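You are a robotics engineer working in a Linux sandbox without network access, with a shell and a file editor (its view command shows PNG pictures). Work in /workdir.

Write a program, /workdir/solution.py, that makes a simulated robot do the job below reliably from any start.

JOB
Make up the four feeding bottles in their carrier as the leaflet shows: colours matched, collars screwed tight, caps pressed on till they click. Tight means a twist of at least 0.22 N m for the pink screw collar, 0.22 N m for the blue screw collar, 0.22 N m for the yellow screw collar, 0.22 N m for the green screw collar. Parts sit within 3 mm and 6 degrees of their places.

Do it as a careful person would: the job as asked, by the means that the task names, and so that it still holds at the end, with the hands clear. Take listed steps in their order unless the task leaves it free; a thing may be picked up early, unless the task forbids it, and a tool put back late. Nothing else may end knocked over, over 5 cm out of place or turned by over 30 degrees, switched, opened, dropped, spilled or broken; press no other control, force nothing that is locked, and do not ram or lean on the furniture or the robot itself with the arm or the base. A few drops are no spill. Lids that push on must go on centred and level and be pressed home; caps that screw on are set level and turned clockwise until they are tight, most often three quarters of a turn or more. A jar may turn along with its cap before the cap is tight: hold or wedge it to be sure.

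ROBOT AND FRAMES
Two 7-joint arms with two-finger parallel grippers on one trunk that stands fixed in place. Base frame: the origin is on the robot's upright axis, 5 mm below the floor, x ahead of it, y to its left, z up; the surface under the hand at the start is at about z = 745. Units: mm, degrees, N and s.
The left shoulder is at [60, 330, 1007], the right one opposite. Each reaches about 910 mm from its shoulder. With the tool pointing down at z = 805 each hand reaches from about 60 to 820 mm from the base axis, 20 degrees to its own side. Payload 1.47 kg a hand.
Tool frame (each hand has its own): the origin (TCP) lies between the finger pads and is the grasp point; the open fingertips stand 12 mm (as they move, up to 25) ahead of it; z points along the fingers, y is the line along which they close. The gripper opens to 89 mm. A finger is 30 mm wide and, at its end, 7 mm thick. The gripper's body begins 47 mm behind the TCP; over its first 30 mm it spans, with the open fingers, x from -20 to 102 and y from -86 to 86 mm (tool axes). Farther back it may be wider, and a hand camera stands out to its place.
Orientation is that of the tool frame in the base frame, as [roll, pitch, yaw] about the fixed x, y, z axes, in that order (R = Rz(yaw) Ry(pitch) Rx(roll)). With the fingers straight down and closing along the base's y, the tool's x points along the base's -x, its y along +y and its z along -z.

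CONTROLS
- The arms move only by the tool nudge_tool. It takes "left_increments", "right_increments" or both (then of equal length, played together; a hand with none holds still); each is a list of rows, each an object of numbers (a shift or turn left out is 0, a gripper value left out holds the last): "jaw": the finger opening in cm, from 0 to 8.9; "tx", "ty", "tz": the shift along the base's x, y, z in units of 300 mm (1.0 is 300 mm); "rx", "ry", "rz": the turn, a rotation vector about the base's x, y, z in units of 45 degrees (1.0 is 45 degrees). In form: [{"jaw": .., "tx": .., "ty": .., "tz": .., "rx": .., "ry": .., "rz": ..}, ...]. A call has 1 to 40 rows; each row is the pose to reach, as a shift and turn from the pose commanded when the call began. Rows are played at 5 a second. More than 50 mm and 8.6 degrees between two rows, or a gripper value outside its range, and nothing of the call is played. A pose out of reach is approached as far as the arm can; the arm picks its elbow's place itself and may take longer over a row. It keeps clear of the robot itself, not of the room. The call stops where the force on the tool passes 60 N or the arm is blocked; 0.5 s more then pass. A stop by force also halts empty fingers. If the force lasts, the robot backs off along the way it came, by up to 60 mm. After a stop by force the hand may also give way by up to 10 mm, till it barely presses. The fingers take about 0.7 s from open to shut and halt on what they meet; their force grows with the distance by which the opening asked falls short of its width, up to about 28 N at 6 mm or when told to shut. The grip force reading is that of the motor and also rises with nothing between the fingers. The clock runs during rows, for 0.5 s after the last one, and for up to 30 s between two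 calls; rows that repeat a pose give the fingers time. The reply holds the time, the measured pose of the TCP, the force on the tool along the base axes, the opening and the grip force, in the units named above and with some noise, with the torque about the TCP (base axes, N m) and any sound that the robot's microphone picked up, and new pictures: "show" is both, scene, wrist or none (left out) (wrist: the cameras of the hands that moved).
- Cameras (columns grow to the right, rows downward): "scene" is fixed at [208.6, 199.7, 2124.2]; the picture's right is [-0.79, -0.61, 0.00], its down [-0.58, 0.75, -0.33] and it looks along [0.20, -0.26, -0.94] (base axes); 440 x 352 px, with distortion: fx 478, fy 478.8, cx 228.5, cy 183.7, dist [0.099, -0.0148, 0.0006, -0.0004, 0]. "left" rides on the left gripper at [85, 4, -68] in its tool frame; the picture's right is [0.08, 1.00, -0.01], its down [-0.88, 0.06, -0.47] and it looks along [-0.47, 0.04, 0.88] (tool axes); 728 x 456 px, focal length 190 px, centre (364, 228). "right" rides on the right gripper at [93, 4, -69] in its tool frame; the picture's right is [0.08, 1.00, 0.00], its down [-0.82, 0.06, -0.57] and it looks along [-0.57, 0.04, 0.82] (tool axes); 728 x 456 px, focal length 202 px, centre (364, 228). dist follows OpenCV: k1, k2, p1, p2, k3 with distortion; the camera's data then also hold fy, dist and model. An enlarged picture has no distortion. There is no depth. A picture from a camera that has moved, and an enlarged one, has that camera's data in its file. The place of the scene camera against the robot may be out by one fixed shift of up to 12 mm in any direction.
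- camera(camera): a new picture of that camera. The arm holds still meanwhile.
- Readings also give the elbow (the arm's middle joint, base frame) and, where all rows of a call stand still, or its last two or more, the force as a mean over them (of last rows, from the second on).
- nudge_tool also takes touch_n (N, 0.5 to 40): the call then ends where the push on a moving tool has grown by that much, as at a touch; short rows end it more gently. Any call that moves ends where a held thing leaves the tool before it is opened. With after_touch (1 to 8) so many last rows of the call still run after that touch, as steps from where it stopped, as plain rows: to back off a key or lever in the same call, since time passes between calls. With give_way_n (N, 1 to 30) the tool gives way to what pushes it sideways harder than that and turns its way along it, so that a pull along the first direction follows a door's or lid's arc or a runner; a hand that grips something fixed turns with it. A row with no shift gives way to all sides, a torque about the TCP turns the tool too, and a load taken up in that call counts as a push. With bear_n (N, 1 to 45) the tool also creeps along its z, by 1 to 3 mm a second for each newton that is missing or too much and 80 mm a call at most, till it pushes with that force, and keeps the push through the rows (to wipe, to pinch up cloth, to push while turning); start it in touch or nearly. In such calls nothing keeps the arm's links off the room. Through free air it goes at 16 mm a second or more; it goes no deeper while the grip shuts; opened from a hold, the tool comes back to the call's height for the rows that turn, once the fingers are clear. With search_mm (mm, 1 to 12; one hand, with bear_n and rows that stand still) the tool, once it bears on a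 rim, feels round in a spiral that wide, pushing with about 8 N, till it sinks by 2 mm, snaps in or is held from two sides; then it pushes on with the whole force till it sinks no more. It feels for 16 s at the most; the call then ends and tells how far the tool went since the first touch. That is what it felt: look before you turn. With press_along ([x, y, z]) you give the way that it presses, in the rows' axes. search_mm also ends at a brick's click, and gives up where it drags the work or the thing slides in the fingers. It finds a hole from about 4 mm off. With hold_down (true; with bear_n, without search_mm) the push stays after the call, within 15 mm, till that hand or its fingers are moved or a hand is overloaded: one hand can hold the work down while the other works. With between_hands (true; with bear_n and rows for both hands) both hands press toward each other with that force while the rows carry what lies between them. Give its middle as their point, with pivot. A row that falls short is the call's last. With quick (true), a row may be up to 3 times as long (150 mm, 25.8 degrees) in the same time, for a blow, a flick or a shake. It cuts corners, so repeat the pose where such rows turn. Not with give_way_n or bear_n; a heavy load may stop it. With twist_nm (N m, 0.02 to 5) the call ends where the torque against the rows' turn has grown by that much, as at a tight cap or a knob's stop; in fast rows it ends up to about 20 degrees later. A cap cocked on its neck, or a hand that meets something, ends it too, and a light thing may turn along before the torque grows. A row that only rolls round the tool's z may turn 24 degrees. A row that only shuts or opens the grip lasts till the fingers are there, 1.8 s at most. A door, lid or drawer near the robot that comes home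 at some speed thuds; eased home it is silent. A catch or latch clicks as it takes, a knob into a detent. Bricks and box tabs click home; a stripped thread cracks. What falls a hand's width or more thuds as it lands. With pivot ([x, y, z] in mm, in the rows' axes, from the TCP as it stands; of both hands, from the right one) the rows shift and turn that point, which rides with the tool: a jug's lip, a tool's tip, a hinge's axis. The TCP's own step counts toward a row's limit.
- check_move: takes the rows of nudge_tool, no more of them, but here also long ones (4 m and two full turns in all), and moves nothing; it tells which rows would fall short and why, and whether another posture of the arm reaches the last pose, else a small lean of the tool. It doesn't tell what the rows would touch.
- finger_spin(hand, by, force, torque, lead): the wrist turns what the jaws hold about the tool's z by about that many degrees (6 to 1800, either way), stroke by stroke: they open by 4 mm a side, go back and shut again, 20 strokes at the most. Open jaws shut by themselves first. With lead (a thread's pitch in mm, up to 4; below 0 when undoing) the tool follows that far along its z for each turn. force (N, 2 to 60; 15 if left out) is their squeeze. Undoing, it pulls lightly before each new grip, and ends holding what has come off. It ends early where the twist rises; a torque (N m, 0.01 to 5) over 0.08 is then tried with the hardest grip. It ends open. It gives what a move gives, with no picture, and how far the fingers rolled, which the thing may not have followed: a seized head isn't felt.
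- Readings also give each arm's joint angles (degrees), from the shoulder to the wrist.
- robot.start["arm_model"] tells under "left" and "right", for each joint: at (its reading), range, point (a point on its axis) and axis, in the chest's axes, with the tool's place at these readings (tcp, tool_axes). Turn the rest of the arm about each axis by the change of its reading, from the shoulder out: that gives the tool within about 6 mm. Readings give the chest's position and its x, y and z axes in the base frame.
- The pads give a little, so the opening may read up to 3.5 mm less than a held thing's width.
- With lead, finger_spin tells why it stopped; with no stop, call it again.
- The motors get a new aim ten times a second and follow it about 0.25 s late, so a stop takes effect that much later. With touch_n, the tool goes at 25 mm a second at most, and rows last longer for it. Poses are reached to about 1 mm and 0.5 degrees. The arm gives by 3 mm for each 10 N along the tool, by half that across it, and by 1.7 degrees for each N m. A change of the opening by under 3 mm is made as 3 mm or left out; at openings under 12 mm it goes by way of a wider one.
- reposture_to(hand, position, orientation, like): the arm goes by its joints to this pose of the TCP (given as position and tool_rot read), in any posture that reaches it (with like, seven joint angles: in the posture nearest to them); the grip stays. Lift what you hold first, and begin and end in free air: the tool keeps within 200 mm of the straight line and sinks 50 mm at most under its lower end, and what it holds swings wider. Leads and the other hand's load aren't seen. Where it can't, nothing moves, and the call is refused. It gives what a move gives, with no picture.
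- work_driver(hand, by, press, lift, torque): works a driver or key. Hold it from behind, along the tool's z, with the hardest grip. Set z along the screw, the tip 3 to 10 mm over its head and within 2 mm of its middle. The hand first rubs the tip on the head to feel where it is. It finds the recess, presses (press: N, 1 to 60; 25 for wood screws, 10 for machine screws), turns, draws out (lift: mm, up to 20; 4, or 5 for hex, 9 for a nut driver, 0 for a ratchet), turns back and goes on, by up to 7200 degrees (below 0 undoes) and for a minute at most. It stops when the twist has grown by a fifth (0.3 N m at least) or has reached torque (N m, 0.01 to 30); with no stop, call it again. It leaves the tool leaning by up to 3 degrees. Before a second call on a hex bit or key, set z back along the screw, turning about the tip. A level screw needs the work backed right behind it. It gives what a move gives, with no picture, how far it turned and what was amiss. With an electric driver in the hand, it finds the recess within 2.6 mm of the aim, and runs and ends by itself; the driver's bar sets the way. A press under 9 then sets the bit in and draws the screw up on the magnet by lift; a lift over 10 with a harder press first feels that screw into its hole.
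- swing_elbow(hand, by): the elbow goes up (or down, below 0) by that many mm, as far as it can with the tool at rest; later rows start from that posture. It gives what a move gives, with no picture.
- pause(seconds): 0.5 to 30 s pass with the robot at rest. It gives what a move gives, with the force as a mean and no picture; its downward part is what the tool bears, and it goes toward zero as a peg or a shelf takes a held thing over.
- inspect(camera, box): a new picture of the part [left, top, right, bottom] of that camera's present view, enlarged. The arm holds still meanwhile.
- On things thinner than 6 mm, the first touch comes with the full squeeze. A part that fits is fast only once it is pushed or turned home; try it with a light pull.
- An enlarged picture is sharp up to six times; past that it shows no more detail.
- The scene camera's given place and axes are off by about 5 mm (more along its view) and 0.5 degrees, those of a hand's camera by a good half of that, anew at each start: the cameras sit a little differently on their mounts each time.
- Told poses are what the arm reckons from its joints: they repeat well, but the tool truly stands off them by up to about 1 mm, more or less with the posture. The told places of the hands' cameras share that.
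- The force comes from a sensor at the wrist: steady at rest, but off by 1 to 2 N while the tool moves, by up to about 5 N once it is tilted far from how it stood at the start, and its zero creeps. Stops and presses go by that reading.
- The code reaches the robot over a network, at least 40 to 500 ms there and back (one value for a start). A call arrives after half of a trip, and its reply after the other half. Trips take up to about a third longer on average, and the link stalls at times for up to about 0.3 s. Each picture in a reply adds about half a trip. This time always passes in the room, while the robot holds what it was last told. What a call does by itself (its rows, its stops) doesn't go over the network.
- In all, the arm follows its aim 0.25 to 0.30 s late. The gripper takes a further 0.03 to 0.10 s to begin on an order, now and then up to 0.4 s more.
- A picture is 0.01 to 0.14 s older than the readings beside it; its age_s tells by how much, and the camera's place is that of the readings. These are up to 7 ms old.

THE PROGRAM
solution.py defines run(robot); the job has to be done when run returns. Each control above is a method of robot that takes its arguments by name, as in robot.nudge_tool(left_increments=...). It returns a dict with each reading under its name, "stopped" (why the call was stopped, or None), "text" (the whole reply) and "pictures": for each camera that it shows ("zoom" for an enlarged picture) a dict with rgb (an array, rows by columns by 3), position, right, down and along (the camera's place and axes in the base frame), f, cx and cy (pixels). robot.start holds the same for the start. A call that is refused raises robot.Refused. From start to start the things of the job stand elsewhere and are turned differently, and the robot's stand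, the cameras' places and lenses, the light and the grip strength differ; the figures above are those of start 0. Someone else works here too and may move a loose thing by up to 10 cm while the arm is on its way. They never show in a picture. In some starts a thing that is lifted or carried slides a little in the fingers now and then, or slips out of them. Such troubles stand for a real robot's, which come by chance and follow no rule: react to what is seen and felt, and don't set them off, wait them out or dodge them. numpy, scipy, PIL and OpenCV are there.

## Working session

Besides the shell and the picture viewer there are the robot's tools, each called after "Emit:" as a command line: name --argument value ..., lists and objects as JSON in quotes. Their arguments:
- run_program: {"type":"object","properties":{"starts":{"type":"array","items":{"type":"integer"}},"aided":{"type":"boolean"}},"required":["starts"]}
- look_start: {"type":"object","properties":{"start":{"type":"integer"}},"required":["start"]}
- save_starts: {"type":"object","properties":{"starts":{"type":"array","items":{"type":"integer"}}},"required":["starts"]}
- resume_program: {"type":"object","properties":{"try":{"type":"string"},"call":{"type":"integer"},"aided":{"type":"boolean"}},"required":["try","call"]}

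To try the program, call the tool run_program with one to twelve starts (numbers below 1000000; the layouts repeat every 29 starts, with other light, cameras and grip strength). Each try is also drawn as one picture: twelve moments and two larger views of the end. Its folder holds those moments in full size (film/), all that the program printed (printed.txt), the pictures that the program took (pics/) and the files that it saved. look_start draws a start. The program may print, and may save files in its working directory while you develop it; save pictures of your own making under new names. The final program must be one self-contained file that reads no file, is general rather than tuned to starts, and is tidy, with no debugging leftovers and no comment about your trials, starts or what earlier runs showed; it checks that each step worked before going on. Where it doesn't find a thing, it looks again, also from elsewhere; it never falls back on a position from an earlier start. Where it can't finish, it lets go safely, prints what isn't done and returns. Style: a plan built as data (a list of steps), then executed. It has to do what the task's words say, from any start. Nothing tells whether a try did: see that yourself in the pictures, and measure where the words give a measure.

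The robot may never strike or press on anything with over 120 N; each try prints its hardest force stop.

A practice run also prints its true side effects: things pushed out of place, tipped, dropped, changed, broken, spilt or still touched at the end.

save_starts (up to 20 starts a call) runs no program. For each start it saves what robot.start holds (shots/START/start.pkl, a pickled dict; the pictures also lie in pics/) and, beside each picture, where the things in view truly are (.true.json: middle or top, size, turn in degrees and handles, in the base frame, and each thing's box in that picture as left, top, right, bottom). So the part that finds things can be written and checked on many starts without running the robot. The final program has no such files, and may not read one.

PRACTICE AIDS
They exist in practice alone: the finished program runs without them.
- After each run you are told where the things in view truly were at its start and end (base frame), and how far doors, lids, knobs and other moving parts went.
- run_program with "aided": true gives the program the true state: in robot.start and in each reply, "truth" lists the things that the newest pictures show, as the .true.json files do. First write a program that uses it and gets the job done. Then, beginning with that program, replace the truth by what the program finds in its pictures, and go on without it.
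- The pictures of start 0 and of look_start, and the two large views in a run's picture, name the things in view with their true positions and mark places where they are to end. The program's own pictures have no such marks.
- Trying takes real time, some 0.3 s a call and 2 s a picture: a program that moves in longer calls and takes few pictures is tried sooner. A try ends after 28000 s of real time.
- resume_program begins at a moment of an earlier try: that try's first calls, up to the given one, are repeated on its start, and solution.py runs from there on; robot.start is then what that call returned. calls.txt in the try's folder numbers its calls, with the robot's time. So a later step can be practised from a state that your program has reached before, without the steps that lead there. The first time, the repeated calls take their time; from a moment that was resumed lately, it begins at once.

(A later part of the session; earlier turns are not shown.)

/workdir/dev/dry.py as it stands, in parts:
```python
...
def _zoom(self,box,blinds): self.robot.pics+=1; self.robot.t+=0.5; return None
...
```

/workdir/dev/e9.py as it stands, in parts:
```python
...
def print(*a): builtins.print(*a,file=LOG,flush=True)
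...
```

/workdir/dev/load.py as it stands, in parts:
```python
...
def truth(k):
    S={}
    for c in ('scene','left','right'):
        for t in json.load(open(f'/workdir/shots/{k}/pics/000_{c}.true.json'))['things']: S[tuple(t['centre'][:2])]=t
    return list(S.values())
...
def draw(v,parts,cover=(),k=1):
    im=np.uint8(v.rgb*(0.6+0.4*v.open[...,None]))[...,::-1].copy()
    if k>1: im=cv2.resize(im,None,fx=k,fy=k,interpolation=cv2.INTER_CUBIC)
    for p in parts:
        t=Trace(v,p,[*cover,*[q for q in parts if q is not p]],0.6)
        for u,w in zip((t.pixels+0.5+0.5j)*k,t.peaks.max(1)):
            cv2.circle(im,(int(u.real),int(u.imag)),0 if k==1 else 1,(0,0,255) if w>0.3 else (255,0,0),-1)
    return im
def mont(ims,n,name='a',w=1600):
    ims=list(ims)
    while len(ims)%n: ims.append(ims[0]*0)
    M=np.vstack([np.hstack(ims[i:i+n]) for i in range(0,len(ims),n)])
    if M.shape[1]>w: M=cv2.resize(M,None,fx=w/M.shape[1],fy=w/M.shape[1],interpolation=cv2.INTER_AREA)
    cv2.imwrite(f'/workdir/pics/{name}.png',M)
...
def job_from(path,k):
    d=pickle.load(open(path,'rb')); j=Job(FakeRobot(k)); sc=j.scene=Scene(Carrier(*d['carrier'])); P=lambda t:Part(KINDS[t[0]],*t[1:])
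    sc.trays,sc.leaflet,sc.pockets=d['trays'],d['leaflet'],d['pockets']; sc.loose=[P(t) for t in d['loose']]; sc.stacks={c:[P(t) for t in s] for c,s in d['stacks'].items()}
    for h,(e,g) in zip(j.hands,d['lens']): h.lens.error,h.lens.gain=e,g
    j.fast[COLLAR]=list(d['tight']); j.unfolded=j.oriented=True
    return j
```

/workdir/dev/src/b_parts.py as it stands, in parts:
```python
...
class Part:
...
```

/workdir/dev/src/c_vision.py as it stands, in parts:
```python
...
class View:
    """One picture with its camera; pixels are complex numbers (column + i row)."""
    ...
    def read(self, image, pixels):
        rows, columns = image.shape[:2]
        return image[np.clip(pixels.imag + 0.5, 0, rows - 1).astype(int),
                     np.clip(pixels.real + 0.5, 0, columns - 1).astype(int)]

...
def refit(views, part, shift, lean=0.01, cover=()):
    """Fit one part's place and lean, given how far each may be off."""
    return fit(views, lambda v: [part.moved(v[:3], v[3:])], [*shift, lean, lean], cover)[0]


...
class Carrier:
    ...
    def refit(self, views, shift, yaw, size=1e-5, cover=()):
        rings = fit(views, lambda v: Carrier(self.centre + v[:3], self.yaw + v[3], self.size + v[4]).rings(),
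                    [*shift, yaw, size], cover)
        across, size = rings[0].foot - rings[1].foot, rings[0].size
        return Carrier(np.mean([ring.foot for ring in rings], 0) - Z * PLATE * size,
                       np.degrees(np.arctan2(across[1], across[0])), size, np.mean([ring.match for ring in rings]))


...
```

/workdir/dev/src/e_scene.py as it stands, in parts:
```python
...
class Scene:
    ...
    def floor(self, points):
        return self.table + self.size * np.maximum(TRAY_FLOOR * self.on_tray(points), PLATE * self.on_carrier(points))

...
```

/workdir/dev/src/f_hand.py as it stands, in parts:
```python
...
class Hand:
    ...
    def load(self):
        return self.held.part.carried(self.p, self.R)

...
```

View /workdir/pics/a.png

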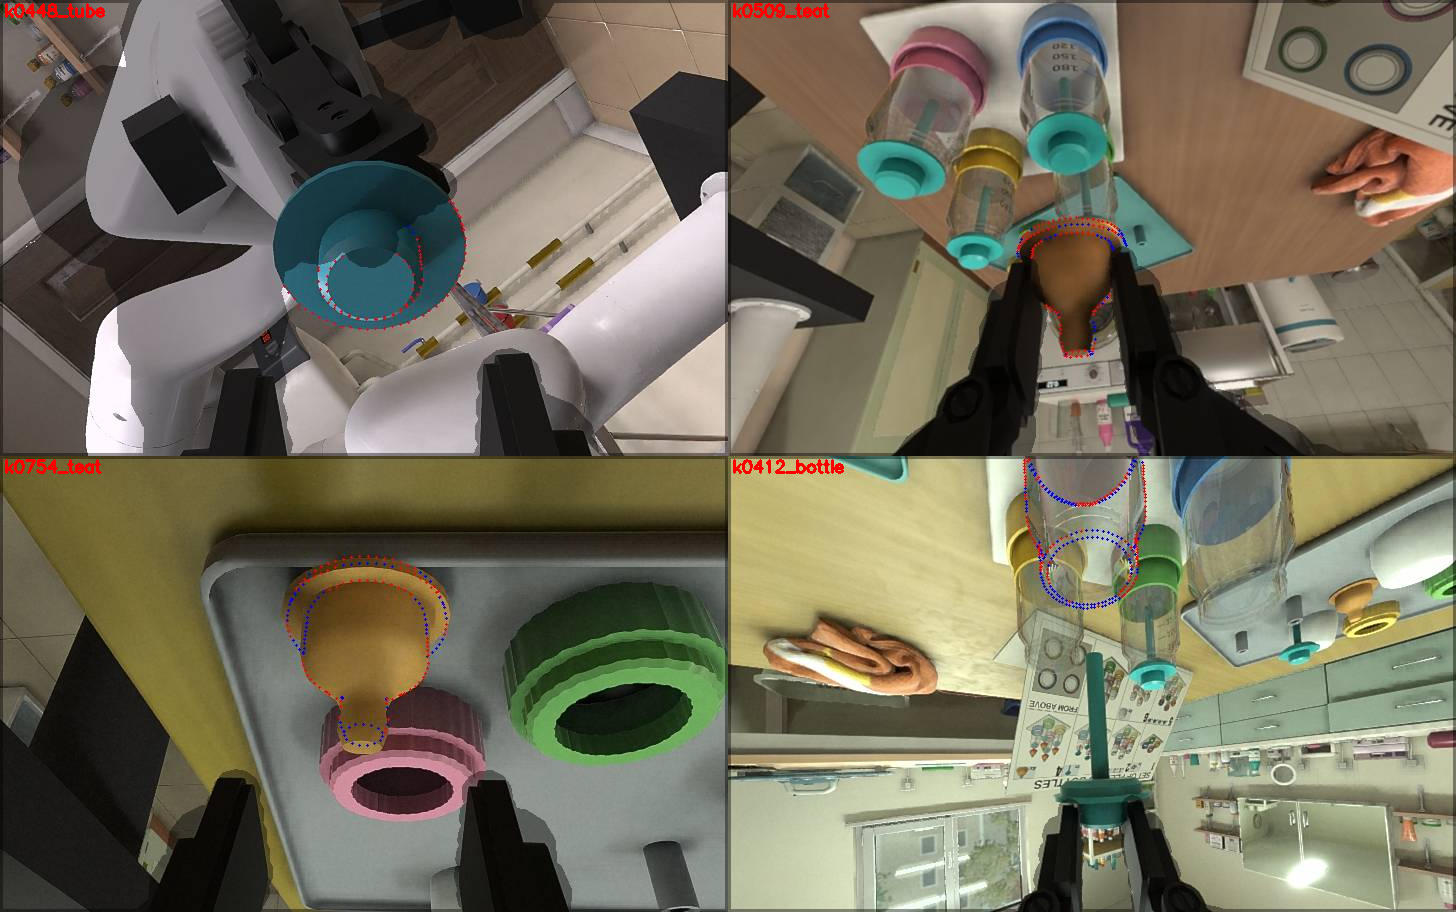

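```bash
cd /workdir && python3 - <<'E'
import pickle,glob,numpy as np
np.set_printoptions(precision=0,suppress=True)
for k in (5,14,16,23,8):
    last=None
    for f in sorted(glob.glob(f'runs/015_start{k}/s*.pkl')):
        d=pickle.load(open(f,'rb')); s=' '.join(str(np.r_[t[0][:2],t[1]]) for t in d['trays']+[d['leaflet']])
        if s!=last: print(k,f[-7:],s,'%.3f'%d['carrier'][2])
        last=s
E
```

```text
5 s02.pkl [495. 423.  -1.] [ 534. -147.    3.] [735. 342.   3.] 1.031
5 s13.pkl [495. 426.  -1.] [ 534. -147.    3.] [735. 339.   3.] 1.031
5 s14.pkl [495. 426.  -1.] [ 534. -147.    3.] [735. 342.   3.] 1.031
5 s16.pkl [495. 423.  -1.] [ 534. -147.    3.] [732. 342.   3.] 1.031
5 s17.pkl [495. 426.  -1.] [ 534. -147.    3.] [735. 339.   3.] 1.031
5 s19.pkl [495. 426.  -1.] [ 534. -147.    3.] [732. 342.   3.] 1.031
5 s20.pkl [495. 423.  -1.] [ 534. -147.    3.] [732. 342.   3.] 1.031
14 s02.pkl [642. 378.   7.] [ 654. -180.   -7.] [861. 279.  -7.] 1.053
14 s08.pkl [642. 378.   7.] [ 654. -180.   -7.] [858. 270.  -7.] 1.053
14 s13.pkl [642. 378.   7.] [ 654. -180.   -7.] [861. 279.  -7.] 1.053
14 s14.pkl [642. 378.   7.] [ 654. -180.   -7.] [858. 273.  -7.] 1.053
14 s15.pkl [642. 378.   7.] [ 654. -180.   -7.] [858. 270.  -7.] 1.053
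14 s17.pkl [642. 378.   7.] [ 654. -177.   -7.] [861. 279.  -7.] 1.053
16 s02.pkl [660. 246. -22.] [ 591. -339.   -2.] [894.  96.   0.] 1.014
16 s25.pkl [663. 246. -22.] [ 591. -339.   -2.] [894.  93.   0.] 1.014
16 s28.pkl [663. 246. -21.] [ 591. -339.   -2.] [894.  96.   0.] 1.014
23 s02.pkl [615. 414.   9.] [ 711. -195.   33.] [840. 306.   9.] 0.998
23 s21.pkl [615. 414.   9.] [ 711. -195.   33.] [837. 309.   9.] 0.998
23 s22.pkl [615. 414.   9.] [ 711. -195.   33.] [837. 312.   9.] 0.998
23 s23.pkl [615. 414.   9.] [ 711. -195.   33.] [837. 309.   9.] 0.998
8 s02.pkl [591. 333. -16.] [ 537. -282.    4.] [807. 180.  -9.] 1.033
8 s10.pkl [591. 333. -16.] [ 537. -279.    4.] [810. 189.  -9.] 1.033
```

```bash
cd /workdir && grep " 75[3-5]\.[0-9] s" runs/015_start5/calls.txt; ls runs/015_start5/pics | sed -n '1,4p;200,204p'; cat runs/015_start5/pics/$(ls runs/015_start5/pics | grep json | sed -n 60p) | head -c 700; grep "stock teat" runs/015_start5/log.txt | grep " 5[34][0-9]\.[0-9]* " | head -5; python3 - <<'E'
exec(open('/workdir/dev/load.py').read())
print([(t['centre'],t['size']) for t in truth(5) if 'latex' in t['name']])
E
```

```text
288 754.6 s nudge_tool
289 754.7 s inspect
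000_left.json
000_left.png
000_right.json
000_right.png
387_zoom.png
389_zoom.json
389_zoom.png
393_zoom.json
393_zoom.png
{"position": [635.6, 101.1, 1100.3], "right": [-0.0104, -0.998, -0.0618], "down": [-0.9907, 0.0019, 0.1365], "along": [-0.1361, 0.0627, -0.9887], "f": 261.2, "cx": 364.0, "cy": 324.2, "age_s": 0.048} 546.9 stock teat latex [379.9 408.4 770.8] tilt 0 match 0.70
 546.9 stock teat latex [ 413.7 -180.8  770.7] tilt 0 match 0.63
 546.9 stock teat latex [415.7 534.8 766.9] tilt 125 match 0.49
 629.9 stock teat latex [390.5 545.6 772. ] tilt 0 match 0.54
 730.0 stock teat latex [389.1 546.5 771.6] tilt 0 match 0.51
[([457.0, 430.0, 771.0], [42.0, 42.0, 39.0]), ([380.0, 408.0, 771.0], [42.0, 42.0, 39.0]), ([496.0, -141.0, 771.0], [42.0, 42.0, 39.0]), ([413.0, -181.0, 771.0], [42.0, 42.0, 39.0])]
```

```bash
cd /workdir && ls runs/015_start5/pics | wc -l; ls runs/015_start5/pics/289*; cat >> dev/load.py <<'E'
def view_of(run,call,lens):
    f=f'/workdir/runs/{run}/pics/{call:03d}_zoom'; d=json.load(open(f+'.json')); d['rgb']=cv2.imread(f+'.png')[...,::-1]
    return View(d,lens)
def call_at(run,t):
    return min((abs(float(l.split()[1])-t-0.1),int(l.split()[0])) for l in open(f'/workdir/runs/{run}/calls.txt') if 'inspect' in l)[1]
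E
python3 - <<'E'
exec(open('/workdir/dev/load.py').read())
j=job_from('runs/015_start5/s16.pkl',5); v=view_of('015_start5',289,j.hands[0].lens)
p=[p for p in j.scene.loose if p.kind is TEAT and p.foot[1]>500][0]; print(p.foot,p.axis,j.scene.floor(p.foot),v.eye)
ims=[]
for sp in (((.1,.1,.1),.1),((3,3,.7),1.5),((5,5,4),8),((8,8,6),15)):
    s=refit([v],p,*sp); print(s.foot,s.tilt,s.match); ims.append(draw(v,[s])[50:330,230:520])
mont(ims,4)
E
```

```text
230ls: cannot access 'runs/015_start5/pics/289*': No such file or directory
Traceback (most recent call last):
  File "<stdin>", line 2, in <module>
  File "<string>", line 79, in view_of
FileNotFoundError: [Errno 2] No such file or directory: '/workdir/runs/015_start5/pics/289_zoom.json'
```

View /workdir/pics/a.png

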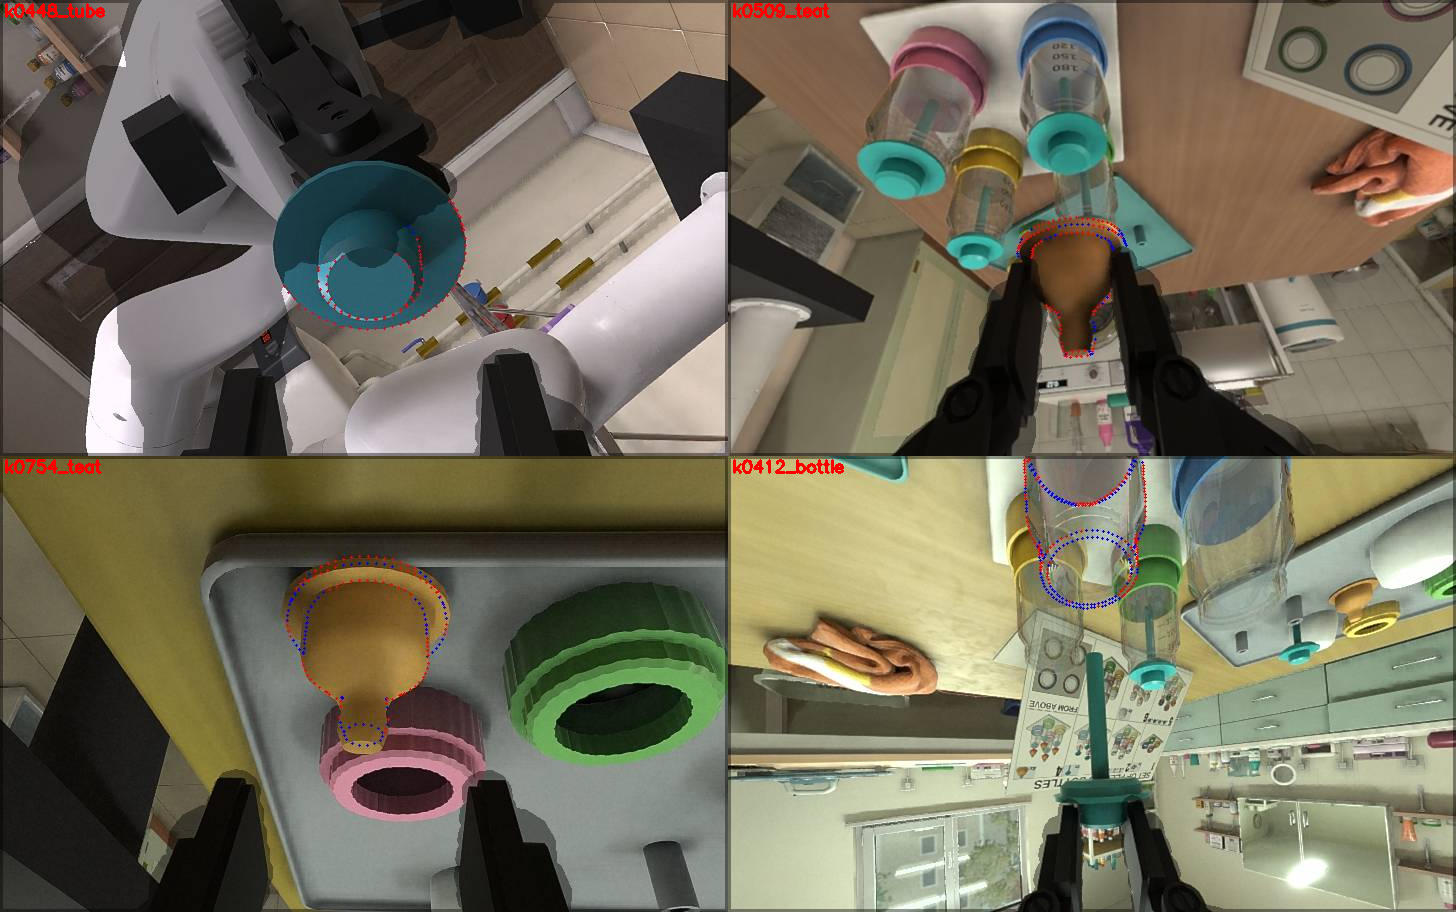

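```bash
cd /workdir && python3 - <<'E'
exec(open('/workdir/dev/load.py').read())
j=job_from('runs/015_start5/s16.pkl',5); v=view_of('015_start5',call_at('015_start5',1044.5),j.hands[0].lens)
p=Part(TEAT,np.array([389.1,546.5,752.2]),Z,1.031,'latex'); print(p.foot,p.axis,j.scene.floor(p.foot),v.eye)
for sp in (((.1,.1,.1),.1),((3,3,.7),1.5),((5,5,4),8),((8,8,6),15)):
    s=refit([v],p,*sp); print(s.foot,s.tilt,s.match)
E
```

```text
Traceback (most recent call last):
  File "<stdin>", line 2, in <module>
  File "<string>", line 79, in view_of
FileNotFoundError: [Errno 2] No such file or directory: '/workdir/runs/015_start5/pics/377_zoom.json'
```

```bash
cd /workdir && ls runs/015_start5/pics | grep zoom.png | cut -c1-3 | xargs; for t in 754.6 900.5 1044.5; do grep inspect runs/015_start5/calls.txt | awk -v t=$t '($2-t)^2<1'; done
```

```text
008 011 013 016 020 022 025 027 032 034 037 044 047 049 057 066 070 077 084 086 094 101 104 111 118 121 127 134 139 146 152 156 165 166 175 181 185 191 198 201 207 214 217 224 230 232 241 243 245 247 250 252 255 257 261 270 272 275 277 280 282 284 286 290 296 302 304 312 314 316 318 321 323 326 328 331 336 338 340 342 345 347 349 351 356 360 362 364 366 369 371 373 375 379 383 385 387 389 393 395 397 399 403 406 408 410 412 415 417 419 421 425
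289 754.7 s inspect
334 900.7 s inspect
377 1044.1 s inspect
```

```bash
cd /workdir && python3 - <<'E'
s=open('dev/load.py').read(); i=s.index('def call_at')
open('dev/load.py','w').write(s[:i]+'''def call_at(run,t):
    T=[float(l.split()[1]) for l in open(f'/workdir/runs/{run}/calls.txt') if 'inspect' in l]
    N=sorted(int(f.split('/')[-1].split('_')[0]) for f in glob.glob(f'/workdir/runs/{run}/pics/*_zoom.png'))
    return N[np.abs(np.array(T)-t-0.1).argmin()]
''')
exec(open('/workdir/dev/load.py').read())
j=job_from('runs/015_start5/s16.pkl',5); v=view_of('015_start5',call_at('015_start5',754.6),j.hands[0].lens)
p=Part(TEAT,np.array([389.1,546.5,752.2]),Z,1.031,'latex'); print(p.foot,p.axis,j.scene.floor(p.foot),v.eye)
for sp in (((.1,.1,.1),.1),((3,3,.7),1.5),((5,5,4),8),((8,8,6),15)):
    s=refit([v],p,*sp); print(s.foot,s.tilt,s.match)
E
```

```text
[389.1 546.5 752.2] [0. 0. 1.] 751.6894444130669 [394.77 653.42 865.41]
[389.11 546.51 752.19] 0.0004991020823820394 0.21827729260556356
[389.09 539.85 752.71] 0.1107750777185009 0.37091479756757445
[389.17 546.5  756.44] 11.022486432461431 0.7319986135303244
[389.2  546.78 756.52] 11.593189435235491 0.7303673106669539
```

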